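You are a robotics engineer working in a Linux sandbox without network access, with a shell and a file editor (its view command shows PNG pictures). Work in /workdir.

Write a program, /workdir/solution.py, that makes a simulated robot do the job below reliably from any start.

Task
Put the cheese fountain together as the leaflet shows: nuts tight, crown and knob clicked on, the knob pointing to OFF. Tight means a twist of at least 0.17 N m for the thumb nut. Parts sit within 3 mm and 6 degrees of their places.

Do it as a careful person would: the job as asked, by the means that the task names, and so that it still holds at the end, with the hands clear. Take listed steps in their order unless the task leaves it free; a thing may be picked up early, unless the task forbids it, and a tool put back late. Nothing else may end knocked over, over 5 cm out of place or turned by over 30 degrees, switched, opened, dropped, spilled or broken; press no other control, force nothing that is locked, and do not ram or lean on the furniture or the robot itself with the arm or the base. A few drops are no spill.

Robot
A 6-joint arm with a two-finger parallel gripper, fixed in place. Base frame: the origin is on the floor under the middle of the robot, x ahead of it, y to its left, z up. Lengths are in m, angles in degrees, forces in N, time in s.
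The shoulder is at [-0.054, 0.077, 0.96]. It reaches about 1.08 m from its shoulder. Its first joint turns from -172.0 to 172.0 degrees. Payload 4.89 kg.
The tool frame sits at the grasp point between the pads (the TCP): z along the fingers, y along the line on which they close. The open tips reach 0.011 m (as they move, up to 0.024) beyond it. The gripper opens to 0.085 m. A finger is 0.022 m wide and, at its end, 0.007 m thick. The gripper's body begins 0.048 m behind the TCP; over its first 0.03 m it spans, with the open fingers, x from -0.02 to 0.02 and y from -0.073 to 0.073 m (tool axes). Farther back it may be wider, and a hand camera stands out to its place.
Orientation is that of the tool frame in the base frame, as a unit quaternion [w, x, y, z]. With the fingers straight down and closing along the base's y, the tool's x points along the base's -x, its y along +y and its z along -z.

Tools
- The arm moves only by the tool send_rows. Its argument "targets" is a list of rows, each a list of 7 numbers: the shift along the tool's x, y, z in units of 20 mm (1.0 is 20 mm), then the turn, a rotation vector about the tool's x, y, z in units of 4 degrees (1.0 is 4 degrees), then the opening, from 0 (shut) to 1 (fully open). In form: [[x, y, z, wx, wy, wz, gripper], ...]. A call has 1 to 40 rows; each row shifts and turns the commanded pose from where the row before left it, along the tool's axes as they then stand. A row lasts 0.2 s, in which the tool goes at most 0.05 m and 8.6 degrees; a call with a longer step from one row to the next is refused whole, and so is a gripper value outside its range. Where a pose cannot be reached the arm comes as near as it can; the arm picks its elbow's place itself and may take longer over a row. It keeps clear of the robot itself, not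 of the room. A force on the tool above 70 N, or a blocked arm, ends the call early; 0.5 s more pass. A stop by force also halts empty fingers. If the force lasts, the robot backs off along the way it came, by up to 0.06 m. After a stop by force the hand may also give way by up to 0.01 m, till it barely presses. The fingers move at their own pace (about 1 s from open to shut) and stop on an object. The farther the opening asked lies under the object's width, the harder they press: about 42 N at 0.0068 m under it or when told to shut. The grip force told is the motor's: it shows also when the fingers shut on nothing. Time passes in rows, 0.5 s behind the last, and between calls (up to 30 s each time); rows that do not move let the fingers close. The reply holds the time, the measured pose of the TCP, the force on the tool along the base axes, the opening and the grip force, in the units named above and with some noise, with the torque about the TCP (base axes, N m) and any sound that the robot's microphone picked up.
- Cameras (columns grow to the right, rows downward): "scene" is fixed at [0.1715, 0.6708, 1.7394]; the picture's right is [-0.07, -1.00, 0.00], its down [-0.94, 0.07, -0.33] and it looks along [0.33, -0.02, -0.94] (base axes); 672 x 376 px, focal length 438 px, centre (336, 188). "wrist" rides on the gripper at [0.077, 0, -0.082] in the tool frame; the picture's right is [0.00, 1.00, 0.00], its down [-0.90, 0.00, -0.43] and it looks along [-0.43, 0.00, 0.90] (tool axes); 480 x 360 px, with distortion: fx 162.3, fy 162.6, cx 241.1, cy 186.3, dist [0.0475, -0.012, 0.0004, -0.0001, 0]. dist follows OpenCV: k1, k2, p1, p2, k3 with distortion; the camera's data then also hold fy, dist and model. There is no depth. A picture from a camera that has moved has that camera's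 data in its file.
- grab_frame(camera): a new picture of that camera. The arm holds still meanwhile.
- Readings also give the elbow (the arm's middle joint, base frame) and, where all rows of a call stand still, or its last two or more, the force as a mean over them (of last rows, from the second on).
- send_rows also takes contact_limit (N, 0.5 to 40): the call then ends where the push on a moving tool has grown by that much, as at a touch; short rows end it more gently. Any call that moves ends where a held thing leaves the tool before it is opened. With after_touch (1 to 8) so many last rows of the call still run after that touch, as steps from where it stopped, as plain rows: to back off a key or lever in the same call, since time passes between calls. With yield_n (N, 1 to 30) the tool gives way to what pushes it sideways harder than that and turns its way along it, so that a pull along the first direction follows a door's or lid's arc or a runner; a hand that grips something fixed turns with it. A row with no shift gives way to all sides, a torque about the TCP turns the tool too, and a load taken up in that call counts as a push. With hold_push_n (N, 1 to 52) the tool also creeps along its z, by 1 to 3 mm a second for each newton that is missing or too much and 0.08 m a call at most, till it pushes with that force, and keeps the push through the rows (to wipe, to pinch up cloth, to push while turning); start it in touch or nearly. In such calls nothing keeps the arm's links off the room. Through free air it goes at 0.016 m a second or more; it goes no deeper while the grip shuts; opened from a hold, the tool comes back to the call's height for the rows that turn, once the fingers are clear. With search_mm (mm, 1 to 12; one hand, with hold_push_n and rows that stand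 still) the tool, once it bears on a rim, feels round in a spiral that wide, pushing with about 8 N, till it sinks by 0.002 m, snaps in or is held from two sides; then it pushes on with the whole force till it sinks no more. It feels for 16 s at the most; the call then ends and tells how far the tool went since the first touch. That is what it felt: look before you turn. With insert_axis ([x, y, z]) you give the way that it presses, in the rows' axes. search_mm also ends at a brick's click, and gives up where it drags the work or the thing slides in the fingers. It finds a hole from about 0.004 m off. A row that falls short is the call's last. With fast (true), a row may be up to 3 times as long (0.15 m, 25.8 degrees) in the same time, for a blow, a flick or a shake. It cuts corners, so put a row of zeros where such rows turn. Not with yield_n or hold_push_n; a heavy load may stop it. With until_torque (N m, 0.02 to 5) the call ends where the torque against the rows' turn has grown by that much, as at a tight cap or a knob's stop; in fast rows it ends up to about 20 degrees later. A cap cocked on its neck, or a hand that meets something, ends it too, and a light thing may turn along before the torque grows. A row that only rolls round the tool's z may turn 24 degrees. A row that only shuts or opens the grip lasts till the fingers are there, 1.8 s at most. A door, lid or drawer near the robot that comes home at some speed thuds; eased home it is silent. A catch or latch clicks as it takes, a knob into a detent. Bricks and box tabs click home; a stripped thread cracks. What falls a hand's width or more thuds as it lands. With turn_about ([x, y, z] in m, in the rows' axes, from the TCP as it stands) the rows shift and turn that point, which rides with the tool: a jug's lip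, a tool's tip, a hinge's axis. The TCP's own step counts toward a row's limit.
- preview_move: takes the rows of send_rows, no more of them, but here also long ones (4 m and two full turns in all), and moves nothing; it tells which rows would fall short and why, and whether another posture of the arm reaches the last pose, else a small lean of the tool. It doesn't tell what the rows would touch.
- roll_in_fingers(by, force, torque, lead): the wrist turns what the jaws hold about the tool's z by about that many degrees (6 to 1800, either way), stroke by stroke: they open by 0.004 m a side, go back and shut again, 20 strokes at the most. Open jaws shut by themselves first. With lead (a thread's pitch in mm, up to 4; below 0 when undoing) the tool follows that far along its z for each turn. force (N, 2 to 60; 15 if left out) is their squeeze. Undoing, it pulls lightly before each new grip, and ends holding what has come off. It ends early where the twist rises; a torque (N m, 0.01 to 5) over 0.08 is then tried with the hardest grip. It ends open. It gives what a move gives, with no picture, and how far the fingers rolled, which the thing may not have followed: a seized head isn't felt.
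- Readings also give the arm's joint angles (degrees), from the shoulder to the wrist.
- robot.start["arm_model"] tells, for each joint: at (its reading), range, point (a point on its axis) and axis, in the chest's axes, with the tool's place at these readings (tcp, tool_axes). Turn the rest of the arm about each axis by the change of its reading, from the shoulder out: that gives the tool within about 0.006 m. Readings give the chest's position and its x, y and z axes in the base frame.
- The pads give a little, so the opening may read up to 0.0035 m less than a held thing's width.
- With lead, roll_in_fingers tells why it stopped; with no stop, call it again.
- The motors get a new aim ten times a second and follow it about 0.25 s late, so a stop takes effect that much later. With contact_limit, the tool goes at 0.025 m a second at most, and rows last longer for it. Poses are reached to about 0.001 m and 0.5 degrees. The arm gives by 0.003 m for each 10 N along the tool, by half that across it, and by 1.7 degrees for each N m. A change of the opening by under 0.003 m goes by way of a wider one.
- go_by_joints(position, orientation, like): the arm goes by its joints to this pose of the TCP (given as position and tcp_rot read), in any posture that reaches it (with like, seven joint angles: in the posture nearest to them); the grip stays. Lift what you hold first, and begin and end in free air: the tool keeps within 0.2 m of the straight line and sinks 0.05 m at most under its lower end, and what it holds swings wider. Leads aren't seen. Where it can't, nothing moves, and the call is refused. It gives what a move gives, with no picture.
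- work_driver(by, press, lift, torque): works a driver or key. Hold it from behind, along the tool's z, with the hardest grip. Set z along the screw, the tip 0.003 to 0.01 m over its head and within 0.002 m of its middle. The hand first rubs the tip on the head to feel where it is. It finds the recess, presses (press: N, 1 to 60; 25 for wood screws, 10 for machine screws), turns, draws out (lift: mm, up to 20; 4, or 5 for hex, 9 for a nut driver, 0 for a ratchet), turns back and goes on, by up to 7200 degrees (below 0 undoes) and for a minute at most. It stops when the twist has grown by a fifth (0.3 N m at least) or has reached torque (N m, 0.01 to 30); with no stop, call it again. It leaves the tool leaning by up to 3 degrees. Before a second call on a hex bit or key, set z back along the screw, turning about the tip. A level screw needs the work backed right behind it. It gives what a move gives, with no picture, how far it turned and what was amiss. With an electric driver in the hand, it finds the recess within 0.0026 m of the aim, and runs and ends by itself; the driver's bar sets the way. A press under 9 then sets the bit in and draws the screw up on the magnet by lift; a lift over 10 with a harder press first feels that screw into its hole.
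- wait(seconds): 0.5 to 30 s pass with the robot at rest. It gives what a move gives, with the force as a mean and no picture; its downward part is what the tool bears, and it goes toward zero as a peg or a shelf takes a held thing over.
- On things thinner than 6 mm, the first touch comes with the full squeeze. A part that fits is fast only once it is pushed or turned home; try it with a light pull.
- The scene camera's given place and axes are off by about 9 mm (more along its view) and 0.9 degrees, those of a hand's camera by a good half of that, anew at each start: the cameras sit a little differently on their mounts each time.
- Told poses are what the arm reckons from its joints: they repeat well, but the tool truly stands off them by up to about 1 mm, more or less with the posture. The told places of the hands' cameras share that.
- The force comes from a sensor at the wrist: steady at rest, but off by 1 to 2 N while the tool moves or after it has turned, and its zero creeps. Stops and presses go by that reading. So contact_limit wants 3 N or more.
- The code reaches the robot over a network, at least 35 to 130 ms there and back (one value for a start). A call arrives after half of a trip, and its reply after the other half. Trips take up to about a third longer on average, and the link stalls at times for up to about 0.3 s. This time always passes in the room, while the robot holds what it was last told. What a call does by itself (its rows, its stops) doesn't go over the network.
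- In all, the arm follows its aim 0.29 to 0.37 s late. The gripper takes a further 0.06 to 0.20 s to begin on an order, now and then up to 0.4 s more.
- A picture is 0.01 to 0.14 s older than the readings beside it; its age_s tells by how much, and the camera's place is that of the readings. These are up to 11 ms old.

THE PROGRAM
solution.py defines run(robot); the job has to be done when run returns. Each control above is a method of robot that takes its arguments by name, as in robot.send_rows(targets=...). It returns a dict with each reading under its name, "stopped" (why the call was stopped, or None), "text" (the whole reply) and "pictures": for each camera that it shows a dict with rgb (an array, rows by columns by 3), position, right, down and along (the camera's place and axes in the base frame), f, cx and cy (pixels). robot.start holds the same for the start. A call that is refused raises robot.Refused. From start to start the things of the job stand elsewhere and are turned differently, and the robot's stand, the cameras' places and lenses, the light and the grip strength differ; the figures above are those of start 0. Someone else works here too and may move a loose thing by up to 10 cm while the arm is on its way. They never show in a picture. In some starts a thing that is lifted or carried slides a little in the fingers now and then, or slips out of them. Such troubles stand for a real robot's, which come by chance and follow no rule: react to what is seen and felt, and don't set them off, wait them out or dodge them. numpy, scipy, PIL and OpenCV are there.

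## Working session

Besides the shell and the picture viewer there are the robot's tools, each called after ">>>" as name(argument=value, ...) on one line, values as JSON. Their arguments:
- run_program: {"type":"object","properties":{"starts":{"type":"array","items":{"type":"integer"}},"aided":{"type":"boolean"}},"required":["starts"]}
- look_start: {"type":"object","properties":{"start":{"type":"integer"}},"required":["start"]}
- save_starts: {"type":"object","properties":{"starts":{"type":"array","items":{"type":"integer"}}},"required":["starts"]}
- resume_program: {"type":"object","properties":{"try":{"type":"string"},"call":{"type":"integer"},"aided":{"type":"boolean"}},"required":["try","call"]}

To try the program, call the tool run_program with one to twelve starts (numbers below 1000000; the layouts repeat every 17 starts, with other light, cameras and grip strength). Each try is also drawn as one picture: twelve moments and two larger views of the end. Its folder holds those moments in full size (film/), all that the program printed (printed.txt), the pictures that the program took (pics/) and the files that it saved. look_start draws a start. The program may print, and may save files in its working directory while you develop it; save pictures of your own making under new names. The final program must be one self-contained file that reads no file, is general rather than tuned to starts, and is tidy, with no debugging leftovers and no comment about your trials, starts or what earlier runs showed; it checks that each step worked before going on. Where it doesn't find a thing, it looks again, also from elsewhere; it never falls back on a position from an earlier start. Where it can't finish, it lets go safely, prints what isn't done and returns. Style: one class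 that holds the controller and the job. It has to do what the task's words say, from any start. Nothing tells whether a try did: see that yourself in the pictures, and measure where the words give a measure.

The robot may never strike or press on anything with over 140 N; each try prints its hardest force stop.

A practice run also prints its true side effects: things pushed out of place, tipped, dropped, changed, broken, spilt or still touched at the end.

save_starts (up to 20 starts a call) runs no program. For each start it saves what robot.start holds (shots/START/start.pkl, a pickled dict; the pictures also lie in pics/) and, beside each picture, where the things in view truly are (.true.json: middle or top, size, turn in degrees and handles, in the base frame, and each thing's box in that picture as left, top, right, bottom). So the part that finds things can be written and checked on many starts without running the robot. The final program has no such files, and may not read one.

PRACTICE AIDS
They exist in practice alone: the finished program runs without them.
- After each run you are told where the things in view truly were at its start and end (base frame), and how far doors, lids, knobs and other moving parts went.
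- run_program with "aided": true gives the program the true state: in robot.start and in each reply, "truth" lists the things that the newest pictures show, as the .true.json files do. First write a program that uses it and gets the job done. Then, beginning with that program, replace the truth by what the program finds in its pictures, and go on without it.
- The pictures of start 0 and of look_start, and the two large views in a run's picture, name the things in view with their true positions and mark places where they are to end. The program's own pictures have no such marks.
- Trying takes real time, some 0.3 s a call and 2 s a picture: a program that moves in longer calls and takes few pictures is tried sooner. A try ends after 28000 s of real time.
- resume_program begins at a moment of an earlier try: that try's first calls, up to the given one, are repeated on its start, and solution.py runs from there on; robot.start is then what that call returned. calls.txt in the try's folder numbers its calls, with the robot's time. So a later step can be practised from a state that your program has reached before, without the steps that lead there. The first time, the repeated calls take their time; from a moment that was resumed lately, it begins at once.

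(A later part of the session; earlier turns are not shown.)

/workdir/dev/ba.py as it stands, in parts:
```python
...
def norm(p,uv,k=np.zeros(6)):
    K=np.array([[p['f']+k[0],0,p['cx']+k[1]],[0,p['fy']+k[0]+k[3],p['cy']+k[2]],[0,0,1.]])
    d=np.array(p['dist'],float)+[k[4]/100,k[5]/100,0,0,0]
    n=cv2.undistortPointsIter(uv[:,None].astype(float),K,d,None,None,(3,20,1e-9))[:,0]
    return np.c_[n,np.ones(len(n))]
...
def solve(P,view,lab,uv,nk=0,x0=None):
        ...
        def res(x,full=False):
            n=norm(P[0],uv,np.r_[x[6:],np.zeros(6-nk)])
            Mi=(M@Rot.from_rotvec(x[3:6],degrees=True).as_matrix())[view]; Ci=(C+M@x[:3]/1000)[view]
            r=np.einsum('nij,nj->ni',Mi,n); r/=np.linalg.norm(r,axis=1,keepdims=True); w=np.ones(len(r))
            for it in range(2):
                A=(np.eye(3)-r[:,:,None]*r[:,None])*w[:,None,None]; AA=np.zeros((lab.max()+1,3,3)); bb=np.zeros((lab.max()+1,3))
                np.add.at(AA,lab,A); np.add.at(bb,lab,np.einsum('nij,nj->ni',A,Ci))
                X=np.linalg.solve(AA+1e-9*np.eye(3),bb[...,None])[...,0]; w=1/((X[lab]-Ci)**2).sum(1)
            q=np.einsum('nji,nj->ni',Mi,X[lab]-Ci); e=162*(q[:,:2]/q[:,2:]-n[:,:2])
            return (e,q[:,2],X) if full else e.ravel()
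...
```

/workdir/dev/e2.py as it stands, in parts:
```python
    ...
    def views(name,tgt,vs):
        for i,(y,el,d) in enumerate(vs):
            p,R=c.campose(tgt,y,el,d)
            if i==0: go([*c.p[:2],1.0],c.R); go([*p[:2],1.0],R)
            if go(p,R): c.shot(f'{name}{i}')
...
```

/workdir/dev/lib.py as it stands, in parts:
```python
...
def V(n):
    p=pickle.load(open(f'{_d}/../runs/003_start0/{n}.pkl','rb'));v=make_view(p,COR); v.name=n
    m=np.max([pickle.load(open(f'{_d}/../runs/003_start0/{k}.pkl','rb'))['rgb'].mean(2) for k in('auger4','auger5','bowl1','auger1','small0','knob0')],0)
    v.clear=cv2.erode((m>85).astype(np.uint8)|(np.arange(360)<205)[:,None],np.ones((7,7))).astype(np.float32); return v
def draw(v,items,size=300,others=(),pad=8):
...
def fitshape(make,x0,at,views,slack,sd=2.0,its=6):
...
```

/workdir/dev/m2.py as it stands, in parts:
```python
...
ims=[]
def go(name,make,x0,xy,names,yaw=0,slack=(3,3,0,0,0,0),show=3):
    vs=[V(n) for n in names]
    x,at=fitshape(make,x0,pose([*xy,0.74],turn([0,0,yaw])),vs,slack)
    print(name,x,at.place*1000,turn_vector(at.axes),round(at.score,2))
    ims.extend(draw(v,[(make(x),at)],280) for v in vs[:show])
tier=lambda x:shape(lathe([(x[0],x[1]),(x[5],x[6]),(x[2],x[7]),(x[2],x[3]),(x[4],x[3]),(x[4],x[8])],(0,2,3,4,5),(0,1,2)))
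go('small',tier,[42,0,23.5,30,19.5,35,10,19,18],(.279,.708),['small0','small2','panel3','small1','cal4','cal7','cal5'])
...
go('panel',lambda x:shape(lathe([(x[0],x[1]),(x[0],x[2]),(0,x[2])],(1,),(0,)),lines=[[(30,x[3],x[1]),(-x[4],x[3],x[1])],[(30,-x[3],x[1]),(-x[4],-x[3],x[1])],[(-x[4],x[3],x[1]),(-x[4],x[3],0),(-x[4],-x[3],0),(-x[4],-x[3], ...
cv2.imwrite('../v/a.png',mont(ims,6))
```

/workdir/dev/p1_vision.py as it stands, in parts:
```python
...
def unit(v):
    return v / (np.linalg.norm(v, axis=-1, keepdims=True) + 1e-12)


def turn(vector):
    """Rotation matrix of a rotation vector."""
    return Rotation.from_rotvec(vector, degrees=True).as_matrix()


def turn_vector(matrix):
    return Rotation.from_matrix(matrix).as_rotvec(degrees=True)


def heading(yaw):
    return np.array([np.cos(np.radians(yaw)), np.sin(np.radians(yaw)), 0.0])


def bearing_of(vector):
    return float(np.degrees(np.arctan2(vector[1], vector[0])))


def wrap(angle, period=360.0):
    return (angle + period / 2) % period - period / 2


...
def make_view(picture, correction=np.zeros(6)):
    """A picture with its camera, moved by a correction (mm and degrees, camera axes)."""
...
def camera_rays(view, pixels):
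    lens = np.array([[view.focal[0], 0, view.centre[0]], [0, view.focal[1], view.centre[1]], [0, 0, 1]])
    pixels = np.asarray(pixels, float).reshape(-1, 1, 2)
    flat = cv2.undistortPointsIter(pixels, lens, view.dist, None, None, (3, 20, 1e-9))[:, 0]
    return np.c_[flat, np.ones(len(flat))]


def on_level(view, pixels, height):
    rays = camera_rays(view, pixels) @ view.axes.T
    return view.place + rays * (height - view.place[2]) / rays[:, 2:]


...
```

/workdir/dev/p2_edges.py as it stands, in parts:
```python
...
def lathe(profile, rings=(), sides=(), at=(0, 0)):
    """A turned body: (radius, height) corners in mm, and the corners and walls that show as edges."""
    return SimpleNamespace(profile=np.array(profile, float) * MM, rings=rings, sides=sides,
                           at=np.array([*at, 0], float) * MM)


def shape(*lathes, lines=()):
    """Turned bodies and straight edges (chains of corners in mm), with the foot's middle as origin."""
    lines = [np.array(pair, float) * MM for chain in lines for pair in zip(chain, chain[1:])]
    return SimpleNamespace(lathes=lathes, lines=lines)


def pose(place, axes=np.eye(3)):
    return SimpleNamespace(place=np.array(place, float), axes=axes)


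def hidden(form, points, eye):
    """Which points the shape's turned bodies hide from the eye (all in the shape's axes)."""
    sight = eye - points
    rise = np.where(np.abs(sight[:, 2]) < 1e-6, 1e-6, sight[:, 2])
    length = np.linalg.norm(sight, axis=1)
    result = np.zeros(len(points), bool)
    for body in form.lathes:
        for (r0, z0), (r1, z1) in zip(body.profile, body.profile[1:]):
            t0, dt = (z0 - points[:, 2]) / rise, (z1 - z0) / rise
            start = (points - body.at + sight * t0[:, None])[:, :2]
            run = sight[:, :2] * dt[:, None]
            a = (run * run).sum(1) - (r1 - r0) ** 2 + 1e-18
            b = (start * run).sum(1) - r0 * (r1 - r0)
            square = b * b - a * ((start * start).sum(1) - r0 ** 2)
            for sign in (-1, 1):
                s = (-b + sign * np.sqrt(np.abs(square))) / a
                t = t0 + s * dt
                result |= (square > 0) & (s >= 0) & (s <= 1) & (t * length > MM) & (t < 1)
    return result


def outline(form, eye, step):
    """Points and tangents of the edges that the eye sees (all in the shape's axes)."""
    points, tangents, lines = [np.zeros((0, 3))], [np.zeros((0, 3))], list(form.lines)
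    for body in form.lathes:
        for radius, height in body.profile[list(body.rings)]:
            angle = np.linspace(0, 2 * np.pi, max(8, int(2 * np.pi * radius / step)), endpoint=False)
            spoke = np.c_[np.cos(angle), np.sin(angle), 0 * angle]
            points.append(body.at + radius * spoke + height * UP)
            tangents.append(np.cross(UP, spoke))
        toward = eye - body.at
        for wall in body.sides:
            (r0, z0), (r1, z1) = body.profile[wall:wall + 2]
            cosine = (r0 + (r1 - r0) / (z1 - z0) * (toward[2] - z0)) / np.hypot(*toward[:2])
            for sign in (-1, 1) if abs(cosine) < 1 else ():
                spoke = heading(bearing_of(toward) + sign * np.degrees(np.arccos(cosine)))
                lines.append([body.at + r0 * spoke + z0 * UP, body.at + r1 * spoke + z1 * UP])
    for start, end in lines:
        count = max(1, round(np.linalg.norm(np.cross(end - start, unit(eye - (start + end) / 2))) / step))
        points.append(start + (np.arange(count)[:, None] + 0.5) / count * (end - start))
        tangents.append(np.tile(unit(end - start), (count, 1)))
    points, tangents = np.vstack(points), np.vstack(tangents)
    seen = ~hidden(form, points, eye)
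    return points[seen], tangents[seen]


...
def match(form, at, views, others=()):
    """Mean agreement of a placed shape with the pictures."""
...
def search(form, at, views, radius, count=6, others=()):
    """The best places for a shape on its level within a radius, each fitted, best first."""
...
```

View /workdir/v/a.png

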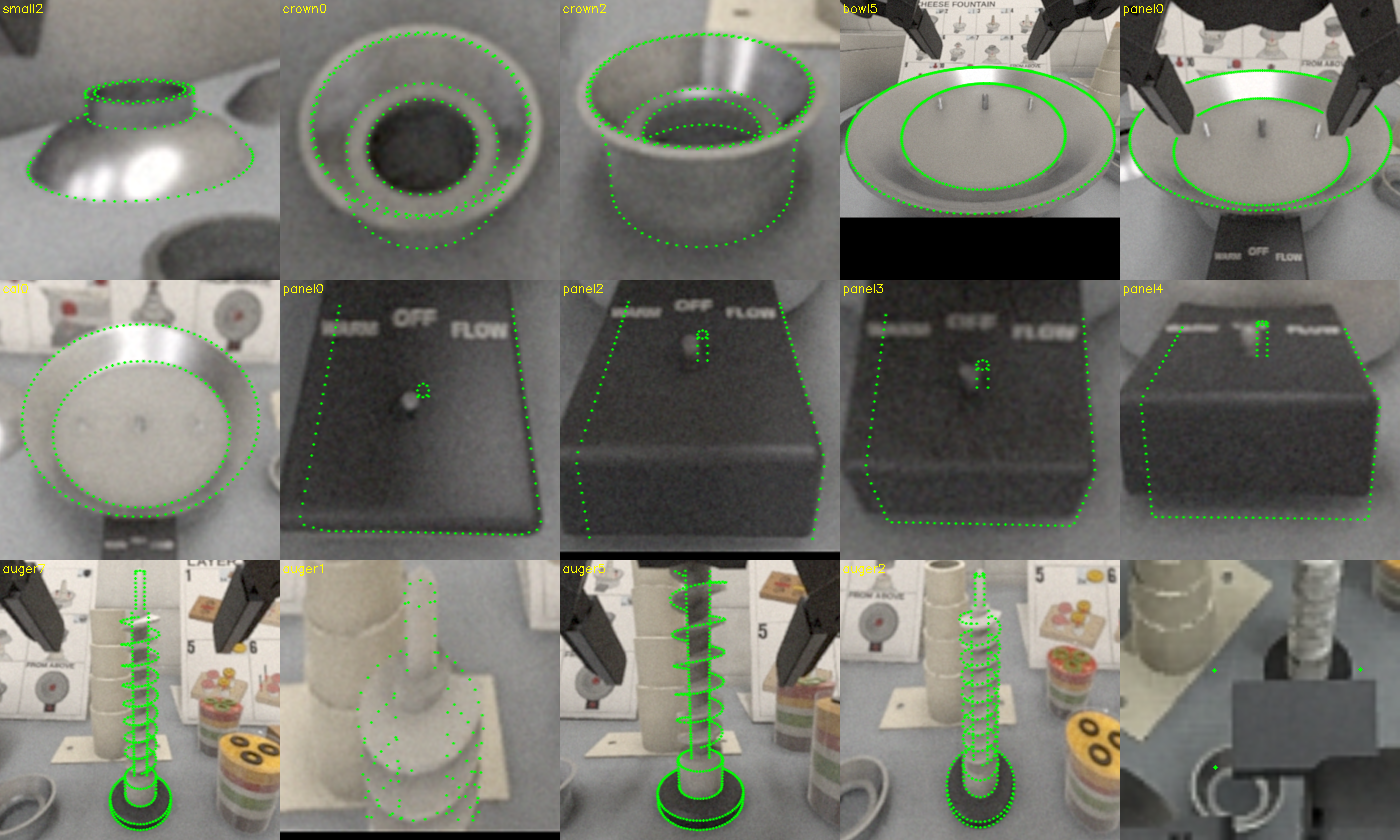

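```bash
cd /workdir/dev; python3 - <<'EOF'
s=open('p2_edges.py').read()
s=s.replace('''def shape(*lathes, lines=()):
    """Turned bodies and straight edges (chains of corners in mm), with the foot's middle as origin."""
    lines = [np.array(pair, float) * MM for chain in lines for pair in zip(chain, chain[1:])]
    return SimpleNamespace(lathes=lathes, lines=lines)
''','''def shape(*lathes, lines=(), flight=None):
    """A part, with the middle of its foot as origin and its sizes in mm.

    It is made of turned bodies, straight edges (chains of corners) and perhaps a screw flight
    (radius, pitch, lowest and highest level, thickness), which ends at the top on the x axis.
    """
    lines = [np.array(pair, float) * MM for chain in lines for pair in zip(chain, chain[1:])]
    return SimpleNamespace(lathes=lathes, lines=lines, flight=flight and tuple(np.array(flight) * MM))
''')
s=s.replace('''(t * length > MM) & (t < 1)
    return result
''','''(t * length > MM) & (t < 1)
    if form.flight:
        radius, pitch, low, high, thickness = form.flight
        a, b = (sight[:, :2] ** 2).sum(1) + 1e-12, (points * sight)[:, :2].sum(1)
        root = np.sqrt(np.maximum(b * b - a * ((points[:, :2] ** 2).sum(1) - radius ** 2), 0))
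        enter, leave = np.maximum((-b - root) / a, MM / length), (-b + root) / a
        first, last = points + sight * enter[:, None], points + sight * leave[:, None]
        angle = np.arctan2(first[:, 1], first[:, 0]) / (2 * np.pi)
        swept = wrap(np.arctan2(last[:, 1], last[:, 0]) / (2 * np.pi) - angle, 1.0)
        turns = [np.floor((np.clip(end[:, 2] + thickness / 2, low, high) - high) / pitch - phase)
                 for end, phase in ((first, angle), (last, angle + swept))]
        result |= (leave > enter) & (leave < 1) & (turns[0] != turns[1])
    return result
''')
s=s.replace('''    for start, end in lines:
''','''    if form.flight:
        radius, pitch, low, high, thickness = form.flight
        angle = np.arange(0, 2 * np.pi * (low - high) / pitch, -step / radius)
        spoke = np.c_[np.cos(angle), np.sin(angle), 0 * angle]
        for level in (high, high - thickness):
            points.append(radius * spoke + (level + pitch * angle[:, None] / (2 * np.pi)) * UP)
            tangents.append(unit(np.cross(UP, spoke) + UP * pitch / (2 * np.pi * radius)))
    for start, end in lines:
''')
open('p2_edges.py','w').write(s)
EOF
cat > m4.py <<'EOF'
exec(open('m2.py').read().split("tier=lambda")[0].replace('280','520'))
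b=np.array([0.4813,0.7581])
go('panel',lambda x:shape(lathe([(x[0],x[1]),(x[0],x[2]),(0,x[2])],(1,),(0,)),lines=[[(30,x[3],x[1]),(-x[4],x[3],x[1])],[(30,-x[3],x[1]),(-x[4],-x[3],x[1])],[(-x[4],x[3],x[1]),(-x[4],x[3],x[5]),(-x[4],-x[3],x[5]),(-x[4],-x[3],x[1])]]),[2.7,37,48.8,34,27,1],b-0.132*.707,['panel0','panel2','panel3','panel4','cal0','cal1','cal2','cal4','cal5','cal6','cal7','cal9','knob1','knob2'],45,(1,1,0,0,0,1),2)
def aug(x):
    return shape(lathe([(x[0],9),(x[0],x[1]),(x[2],x[1]),(x[2],x[3]),(x[4],x[3]),(x[4],188.5),(0,190)],(0,1,3,5),(0,2,4)),lathe([(x[8],0),(x[8],x[9]),(0,x[9])],(0,1),(0,)),
       flight=(x[5],x[7],33,x[6],x[10]))
x0=[13.5,29,6,166,3,13.3,165,15,27.5,7,2]
names=['auger1','auger6','auger5','auger2','auger7','auger3','auger4','auger0','bear3']
vs=[V(n) for n in names]
R=turn([1.36,0.56,-133.13]);t=R@UP;print(t*57.3);T=turn(np.degrees(np.cross(UP,t)))
sc=[match(aug(x0),pose([.6665,.5765,.74],T@turn([0,0,y])),vs) for y in range(0,360,15)];print(np.array(sc))
x,at=fitshape(aug,x0,pose([.6665,.5765,.74],T@turn([0,0,15*np.argmax(sc)])),vs,(3,3,0,1,1,20));print(x,at.place*1000,at.axes[:,2]*57.3,bearing_of(at.axes[:,0]),at.score)
ims.append(draw(vs[0],[(aug(x),at)],520))
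im=np.hstack([draw(v,[(aug(x),at)],900)[:,300:600] for v in vs[1:6]])
cv2.imwrite('../v/a.png',np.vstack([np.hstack(ims)[:,:1500],im]))
EOF
python3 m4.py
```

```text
panel [ 2.41 38.23 49.94 35.02 24.32  2.82] [387.82 664.44 740.  ] [ 0.    0.   44.98] 0.61
[-0.81 -0.83 57.29]
[0.25 0.24 0.23 0.23 0.24 0.24 0.24 0.24 0.25 0.25 0.26 0.27 0.28 0.28 0.29 0.31 0.31 0.32 0.31 0.3  0.29 0.28 0.27 0.25]
[ 14.08  27.01   5.64 165.34   2.85  13.27 165.53  14.83  27.98   6.11   0.51] [666.85 576.97 740.  ] [-0.95 -1.01 57.28] -56.830481081757554 0.3374219141268116
```

View /workdir/v/a.png

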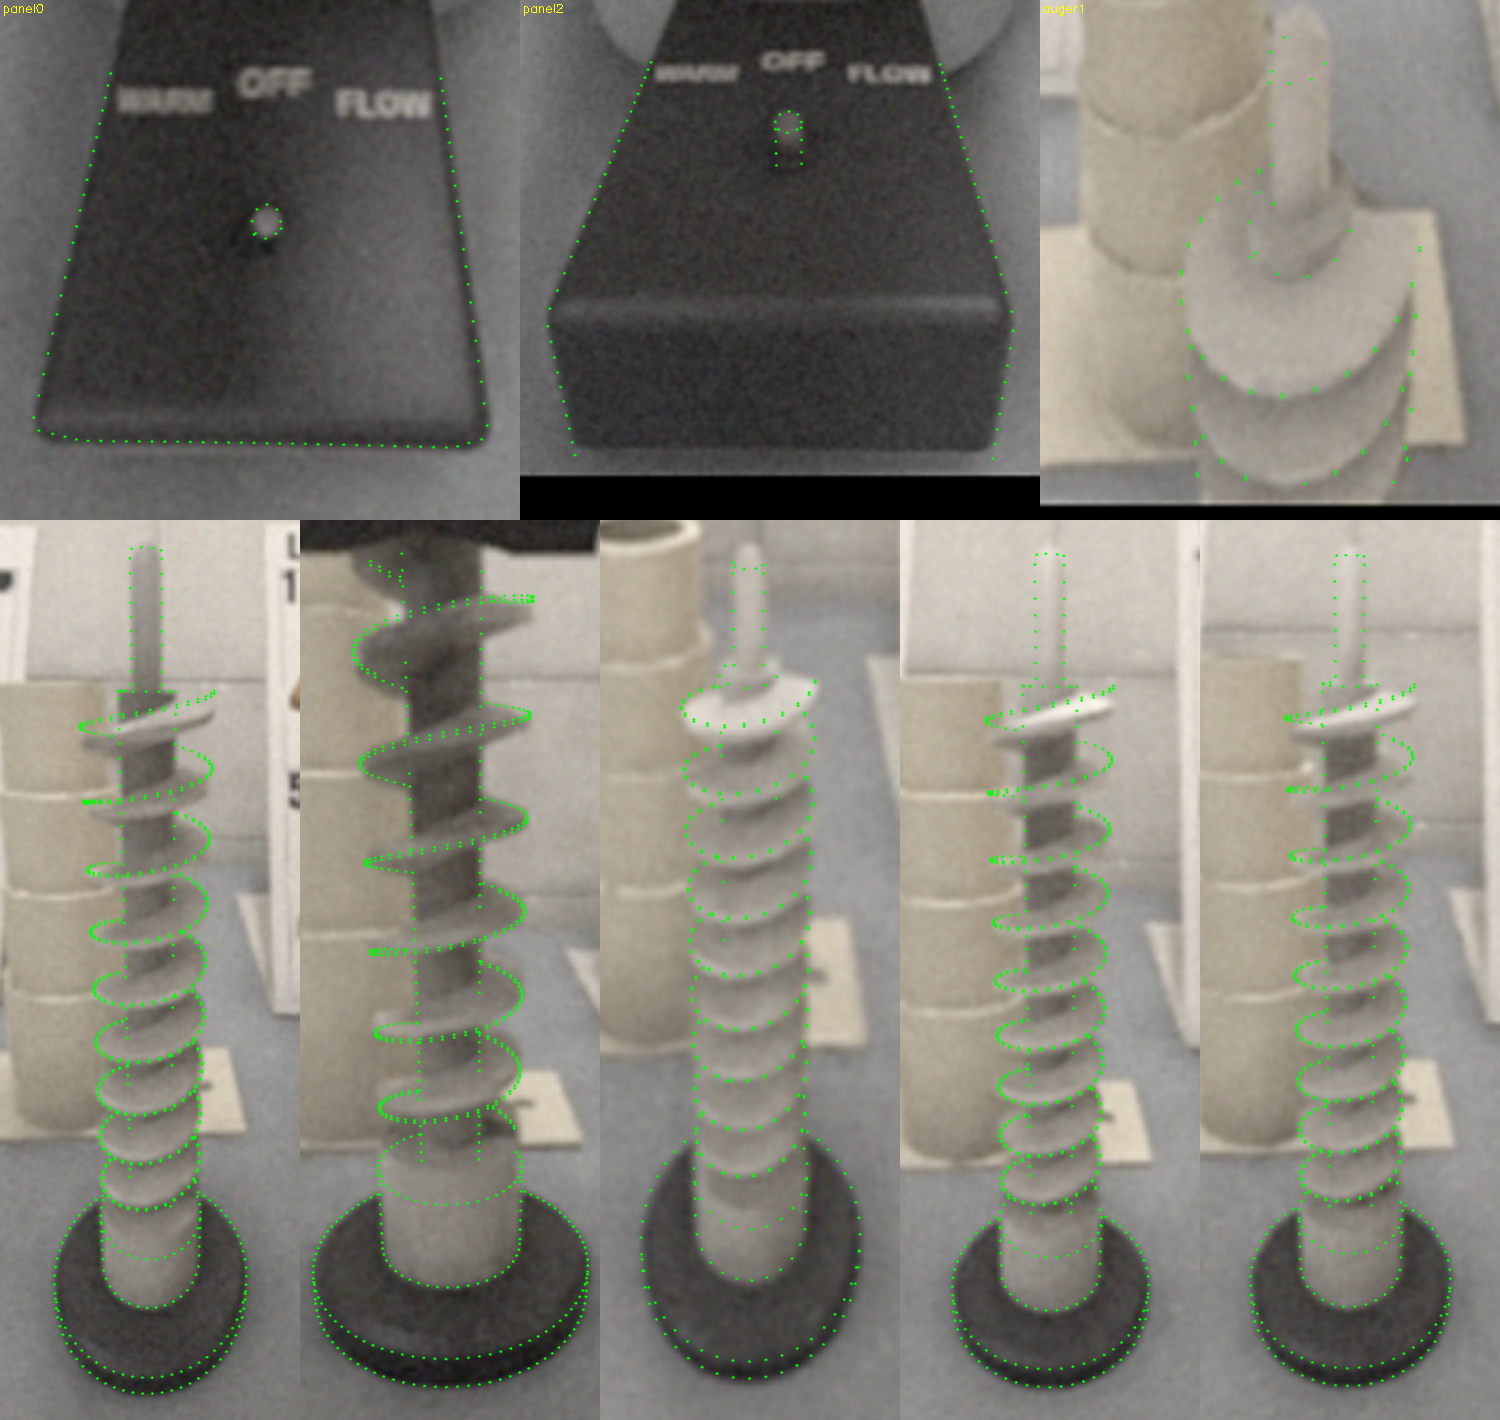

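```bash
cd /workdir/dev; cat > p3_parts.py <<'EOF'


# ---------------------------------------------------------------- the kit

TABLE_HEIGHT = 0.74
BOWL_FLOOR = 70.5 * MM
PIN_TOP = 89.2 * MM
STUD_TOP = 85.5 * MM
STUD_SPAN = 56.1 * MM
PLATE_THICKNESS = 3.3 * MM
TOWER_HEIGHT = 168 * MM
SHAFT_OFFSET = -132.2 * MM
SHAFT_TOP = 50 * MM
PANEL_TOP = 38.2 * MM
REST_HEIGHT = 9 * MM


def tier_shape(skirt, waist, collar, foot, top):
    profile = [(skirt, 0), waist, (collar, foot), (collar, top), (collar - 4.1, top), (collar - 4.1, top - 15)]
    return shape(lathe(profile, (0, 2, 3, 4, 5), (0, 1, 2)))


SHAPES = {
    "base": shape(
        lathe([(0, 70.6), (86.2, 70.7), (108.3, 98.4), (88, 68), (92, 0)], (1, 2)),
        lathe([(3.95, 70.7), (3.95, 89.2), (0, 89.2)], (0, 1), (0,)),
        *[lathe([(2.9, 70.7), (2.9, 85.5), (0, 85.5)], (0, 1), (0,), (0, side * 56.1)) for side in (-1, 1)],
        lathe([(2.5, 38.2), (2.5, 49.9), (0, 49.9)], (1,), (0,), (-132.2, 0)),
        lines=[[(-95, 35, 38.2), (-156.5, 35, 38.2), (-156.5, 35, 2.8), (-156.5, -35, 2.8),
                (-156.5, -35, 38.2), (-95, -35, 38.2)]]),
    "auger": shape(
        lathe([(13.7, 0), (13.7, 20), (5.7, 20), (5.7, 156.3), (2.9, 156.3), (2.9, 179.5), (0, 181)],
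              (0, 1, 3), (0, 2, 4)),
        flight=(13.3, 14.85, 24, 155.9, 1.5)),
    "rest": shape(lathe([(28, 0), (28, 6.2), (13.7, 6.3), (13.7, 9), (13.7, 29), (13, 160), (0, 160)],
                        (0, 1, 3), (0, 3))),
    "tower": shape(
        lathe([(25.5, 3.3), (25.5, 63.7), (23, 63.7), (23, 101.3), (20.5, 101.3), (20.5, 135), (18.2, 135),
               (18.2, 168.1), (14.1, 168.1), (14.1, 0)], (0, 1, 3, 5, 7, 8), (0, 2, 4, 6)),
        *[lathe([(3.5, 0), (3.5, 3.3)], (1,), (), (0, side * 56.1)) for side in (-1, 1)],
        lines=[[(27, 70, 3.3), (27, -70, 3.3), (-27, -70, 3.3), (-27, 70, 3.3), (27, 70, 3.3)]]),
    "nut": shape(lathe([(6.8, 0), (6.8, 8.3), (12.3, 8.3), (12.3, 22.1), (2.9, 22.1), (2.9, 0)],
                       (0, 2, 3, 4), (0, 2))),
    "large tier": tier_shape(67.7, (51.7, 16.7), 27.5, 25.8, 37.3),
    "medium tier": tier_shape(53.8, (42.5, 13.6), 25, 21.8, 33.3),
    "small tier": tier_shape(42, (35.5, 10.3), 22.5, 18.5, 30),
    "crown": shape(lathe([(22.2, 0), (22.2, 12), (28.5, 26.3), (25.7, 26.6), (19.3, 13.4), (14, 13.4), (14, 11.4)],
                         (0, 2, 3, 4, 5), (0, 1))),
    "bearing": shape(lathe([(12, 0), (12, 8.6), (17.3, 8.6), (17.3, 11.4), (7.6, 11.4), (7.6, 34.1), (3.3, 34.1),
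                            (3.3, 0)], (0, 2, 3, 5, 6), (0, 2, 4))),
    "knob": shape(lathe([(14.4, 0), (14.7, 17), (0, 17)], (0, 1), (0,))),
    "cup": shape(lathe([(19, 0), (26, 68), (0, 68)], (0, 1), (0,))),
}


def kind_of(name):
    return name.rstrip("0123456789 ")
EOF
cat > p4_arm.py <<'EOF'


# ---------------------------------------------------------------- the hand and the arm

FULL_OPENING = 0.085
ARM_AXIS = np.array([0.06, 0.0, 0.96])
ARM_LENGTH = 0.817


def hand_axes(yaw, pitch):
    """Tool axes with the fingers tipped from straight down by pitch toward yaw, the camera behind them."""
    return turn([0, 0, yaw]) @ turn([0, 180 - pitch, 0])


def tip_depth(width):
    """How far the finger tips reach beyond the TCP at an opening."""
    return np.sqrt(0.057 ** 2 - (width / 2 - 0.0054) ** 2) - 0.0326


def chain(start, end, radius, count):
    return np.c_[np.linspace(start, end, count), np.full(count, radius)]


def hand_balls(width):
    """Balls (x, y, z, radius) that cover the hand, in the tool's axes."""
    y, tip = width / 2 / MM, tip_depth(width) / MM
    quarter = np.vstack([
        chain((7.5, y + 3.5, tip - 3.5), (7.5, y + 3.5, tip - 35), 3.8, 7),
        chain((2, y + 3.5, tip - 3.5), (2, y + 3.5, tip - 8), 3.8, 2),
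        chain((1, y + 7.5, tip - 13), (4, y + 8, tip - 43), 7.5, 5),
        chain((9, y + 8, tip - 43), (12, 13, -77), 7, 7),
        chain((7, y + 21, tip - 49), (7, 61, -74 - y / 4), 7, 7),
        chain((3, 53, -78), (3, 40, -83), 10, 2),
        chain((0, 8, -62), (0, 28, -82), 14, 3),
        chain((24, 6, -111), (15, 19, -111), 14, 2)])
    middle = np.vstack([
        chain((0, 0, -130), (0, 0, -270), 39, 6),
        chain((45, 0, -114), (70, 0, -102), 7, 3),
        chain((82, -5, -95), (82, 5, -95), 18, 2),
        chain((-44, -6, -91), (-44, 6, -91), 16, 2),
        chain((-44, -6, -105), (-44, 6, -105), 16, 2)])
    return np.vstack([quarter * [a, b, 1, 1] for a in (-1, 1) for b in (-1, 1)] + [middle]) * MM


def placed(balls, at):
    return np.c_[at.place + balls[:, :3] @ at.axes.T, balls[:, 3]]


def arm_posture(tool):
    """Spare reach, the last joint's angle and balls round the wrist for a pose of the tool."""
    wrist = tool.place - 0.2417 * tool.axes[:, 2] - ARM_AXIS
    offset = np.degrees(np.arcsin(min(1.0, 0.134 / np.hypot(*wrist[:2]))))
    left = heading(bearing_of(wrist) - offset + 90)
    link = unit(np.cross(tool.axes[:, 2], left))
    spare = ARM_LENGTH - np.linalg.norm(wrist - 0.1 * link - 0.134 * left)
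    roll = np.degrees(np.arctan2(link @ tool.axes[:, 1], -link @ tool.axes[:, 0]))
    corner = ARM_AXIS + wrist - 0.1 * link
    balls = np.vstack([chain(corner - 0.02 * link, corner + 0.06 * link, 0.043, 3),
                       chain(corner - 0.05 * left, corner - 0.15 * left, 0.05, 3)])
    return spare, roll, balls


def reachable(tool):
    spare, roll, _ = arm_posture(tool)
    return spare > 0.008 and abs(roll) < 168


def mask_hand(view, tool, width, margin):
    """Marks the pixels of a hand-camera picture that the hand itself covers."""
    height, across = view.rgb.shape[:2]
    pixels = np.dstack(np.meshgrid(np.arange(1, across, 3), np.arange(1, height, 3)))
    rays = unit(camera_rays(view, pixels) @ view.axes.T)
    balls = hand_balls(width)
    balls = placed(balls[balls[:, 0] < 0.04], tool)
    toward = balls[:, :3] - view.place
    limit = np.sqrt((toward ** 2).sum(1) - (balls[:, 3] + margin) ** 2)
    clear = np.all(rays @ toward.T < limit, axis=1).reshape(pixels.shape[:2])
    view.clear = cv2.resize(clear.astype(np.float32), (across, height))


def line_poses(start, end, step, angle=7.0):
    """Poses along a straight move that speeds up and slows down gently."""
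    swing = turn_vector(end.axes @ start.axes.T)
    need = max(np.linalg.norm(end.place - start.place) / step, np.linalg.norm(swing) / angle)
    pace = np.ones(1) if need < 0.34 else np.r_[0.33, 0.67, np.ones(max(0, int(need) - 1)), 0.67, 0.33]
    return [pose(start.place + share * (end.place - start.place), turn(share * swing) @ start.axes)
            for share in np.cumsum(pace) / pace.sum()]


# ---------------------------------------------------------------- calibration of the hand camera

def feature_tracks(views):
    """Marks that several pictures share: picture number, mark number and pixel of each sighting."""
    finder = cv2.SIFT_create(contrastThreshold=0.02, enable_precise_upscale=True)
    pixels, looks, rays = [], [], []
    for view in views:
        grey = cv2.cvtColor(view.rgb, cv2.COLOR_RGB2GRAY)
        marks, look = finder.detectAndCompute(grey, (view.clear > 0.99).astype(np.uint8))
        small = [mark.size < 8 for mark in marks]
        pixels.append(np.array([mark.pt for mark in marks])[small])
        looks.append(np.sqrt(look / look.sum(1, keepdims=True))[small])
        rays.append(unit(camera_rays(view, pixels[-1]) @ view.axes.T))
    first = np.cumsum([0] + [len(one) for one in pixels])
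    pairs = []
    for i, view in enumerate(views):
        for j in range(i):
            unlike = 1 - looks[i] @ looks[j].T
            own, partner = np.arange(len(unlike)), unlike.argmin(1)
            best, second = np.sort(unlike, 1)[:, :2].T
            base, normal = view.place - views[j].place, np.cross(rays[i], rays[j][partner])
            good = (unlike.argmin(0)[partner] == own) & (best < 0.65 * second)
            good &= np.abs(normal @ base) < 0.02 * (np.linalg.norm(normal, axis=1) + np.linalg.norm(base))
            pairs += zip(own[good] + first[i], partner[good] + first[j])
    links = coo_matrix((np.ones(len(pairs)), np.array(pairs).T), (first[-1], first[-1]))
    mark = connected_components(links, directed=False)[1]
    keep = np.bincount(mark)[mark] >= 3
    return np.repeat(np.arange(len(views)), np.diff(first))[keep], mark[keep], np.vstack(pixels)[keep]


def calibrate(views):
    """The camera's offset on its mount that makes the rays of shared marks meet, and their number."""
    number, mark, pixels = feature_tracks(views)
    seen = camera_rays(views[0], pixels)
    told_axes = np.array([view.told_axes for view in views])
    told_places = np.array([view.told_place for view in views])

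    def misses(correction):
        axes = (told_axes @ turn(correction[3:]))[number]
        eyes = (told_places + told_axes @ correction[:3] * MM)[number]
        rays = unit(np.einsum("nij,nj->ni", axes, seen))
        weight = np.ones(len(rays))
        for _ in range(2):
            across = (np.eye(3) - rays[:, :, None] * rays[:, None]) * weight[:, None, None]
            left, right = np.zeros((mark.max() + 1, 3, 3)), np.zeros((mark.max() + 1, 3, 1))
            np.add.at(left, mark, across)
            np.add.at(right, mark, across @ eyes[:, :, None])
            toward = np.linalg.solve(left + 1e-9 * np.eye(3), right)[mark, :, 0] - eyes
            weight = 1 / (toward ** 2).sum(1)
        local = np.einsum("nji,nj->ni", axes, toward)
        return (views[0].focal * (local[:, :2] / np.maximum(local[:, 2:], 0.03) - seen[:, :2])).ravel()

    result = np.zeros(6)
    for limit in (6.0, 2.0, 1.0, 0.8, 0.8):
        mark = np.unique(mark, return_inverse=True)[1]
        result = least_squares(misses, result, loss="cauchy", f_scale=limit / 3, max_nfev=15).x
        keep = np.linalg.norm(misses(result).reshape(-1, 2), axis=1) < limit
        keep &= np.bincount(mark, keep)[mark] >= 3
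        number, mark, seen = number[keep], mark[keep], seen[keep]
    return result, len(mark)
EOF
cat > e4.py <<'EOF'
import pickle
def run(robot):
    st={}
    def take(o):
        q=o['tcp_rot']; st['t']=pose(o['position'],Rotation.from_quat([*q[1:],q[0]]).as_matrix()); st['o']=o
    take(robot.start)
    def go(end):
        P=[st['t']]+line_poses(st['t'],end,0.045,8)+[end]
        rows=[[*map(float,(b.place-a.place)@a.axes/0.02),*map(float,turn_vector(a.axes.T@b.axes)/4),1.0] for a,b in zip(P,P[1:])]
        for i in range(0,len(rows),40): take(robot.send_rows(targets=rows[i:i+40]))
        print('err',np.round((st['t'].place-end.place)*1000,2),np.round(turn_vector(st['t'].axes@end.axes.T),2),st['o']['stopped'],np.round(arm_posture(end)[:2],3),st['o']['joint angles'][-1],st['o']['force'])
    sv=make_view(robot.start['pictures']['scene'])
    mid=on_level(sv,sv.centre,TABLE_HEIGHT)[0]
    bowl=shape(SHAPES['base'].lathes[0])
    c=search(bowl,pose(mid),[sv],0.45,3); print([(x.place,x.score) for x in c])
    B=c[0].place
    yaw=max(range(0,360,2),key=lambda y:match(SHAPES['base'],pose(B,turn([0,0,y])),[sv])); print(yaw)
    A=turn([0,0,yaw]); views=[]; out=[]
    go(pose([*st['t'].place[:2],1.1],st['t'].axes))
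    for du,dv,z,dy,pt in [(-.12,0,.34,0,5),(-.10,-.18,.29,0,10),(-.02,-.18,.28,0,40),(-.10,-.2,.27,-80,5),(-.12,.08,.25,-50,20),(-.06,.14,.25,0,40),(-.16,.16,.27,30,10),(-.10,-.10,.27,90,5),(-.16,0,.25,150,0)]:
        go(pose(B+A@[du,dv,z],hand_axes(yaw+dy,pt)))
        o=robot.grab_frame(camera='wrist'); p=o['pictures']['wrist']; v=make_view(p); mask_hand(v,st['t'],0.085,0.009); views.append(v)
        print('   mount',np.round((v.place-st['t'].place)@st['t'].axes*1000,2),np.round(turn_vector(st['t'].axes.T@v.axes),2))
        out.append((dict(p),st['t'].place,st['t'].axes,o.get('truth')))
    print(calibrate(views))
    pickle.dump(out,open('survey.pkl','wb'))
EOF
cd ..; cat dev/p[1-4]_*.py dev/e4.py > solution.py
```

```text
(no output)
```

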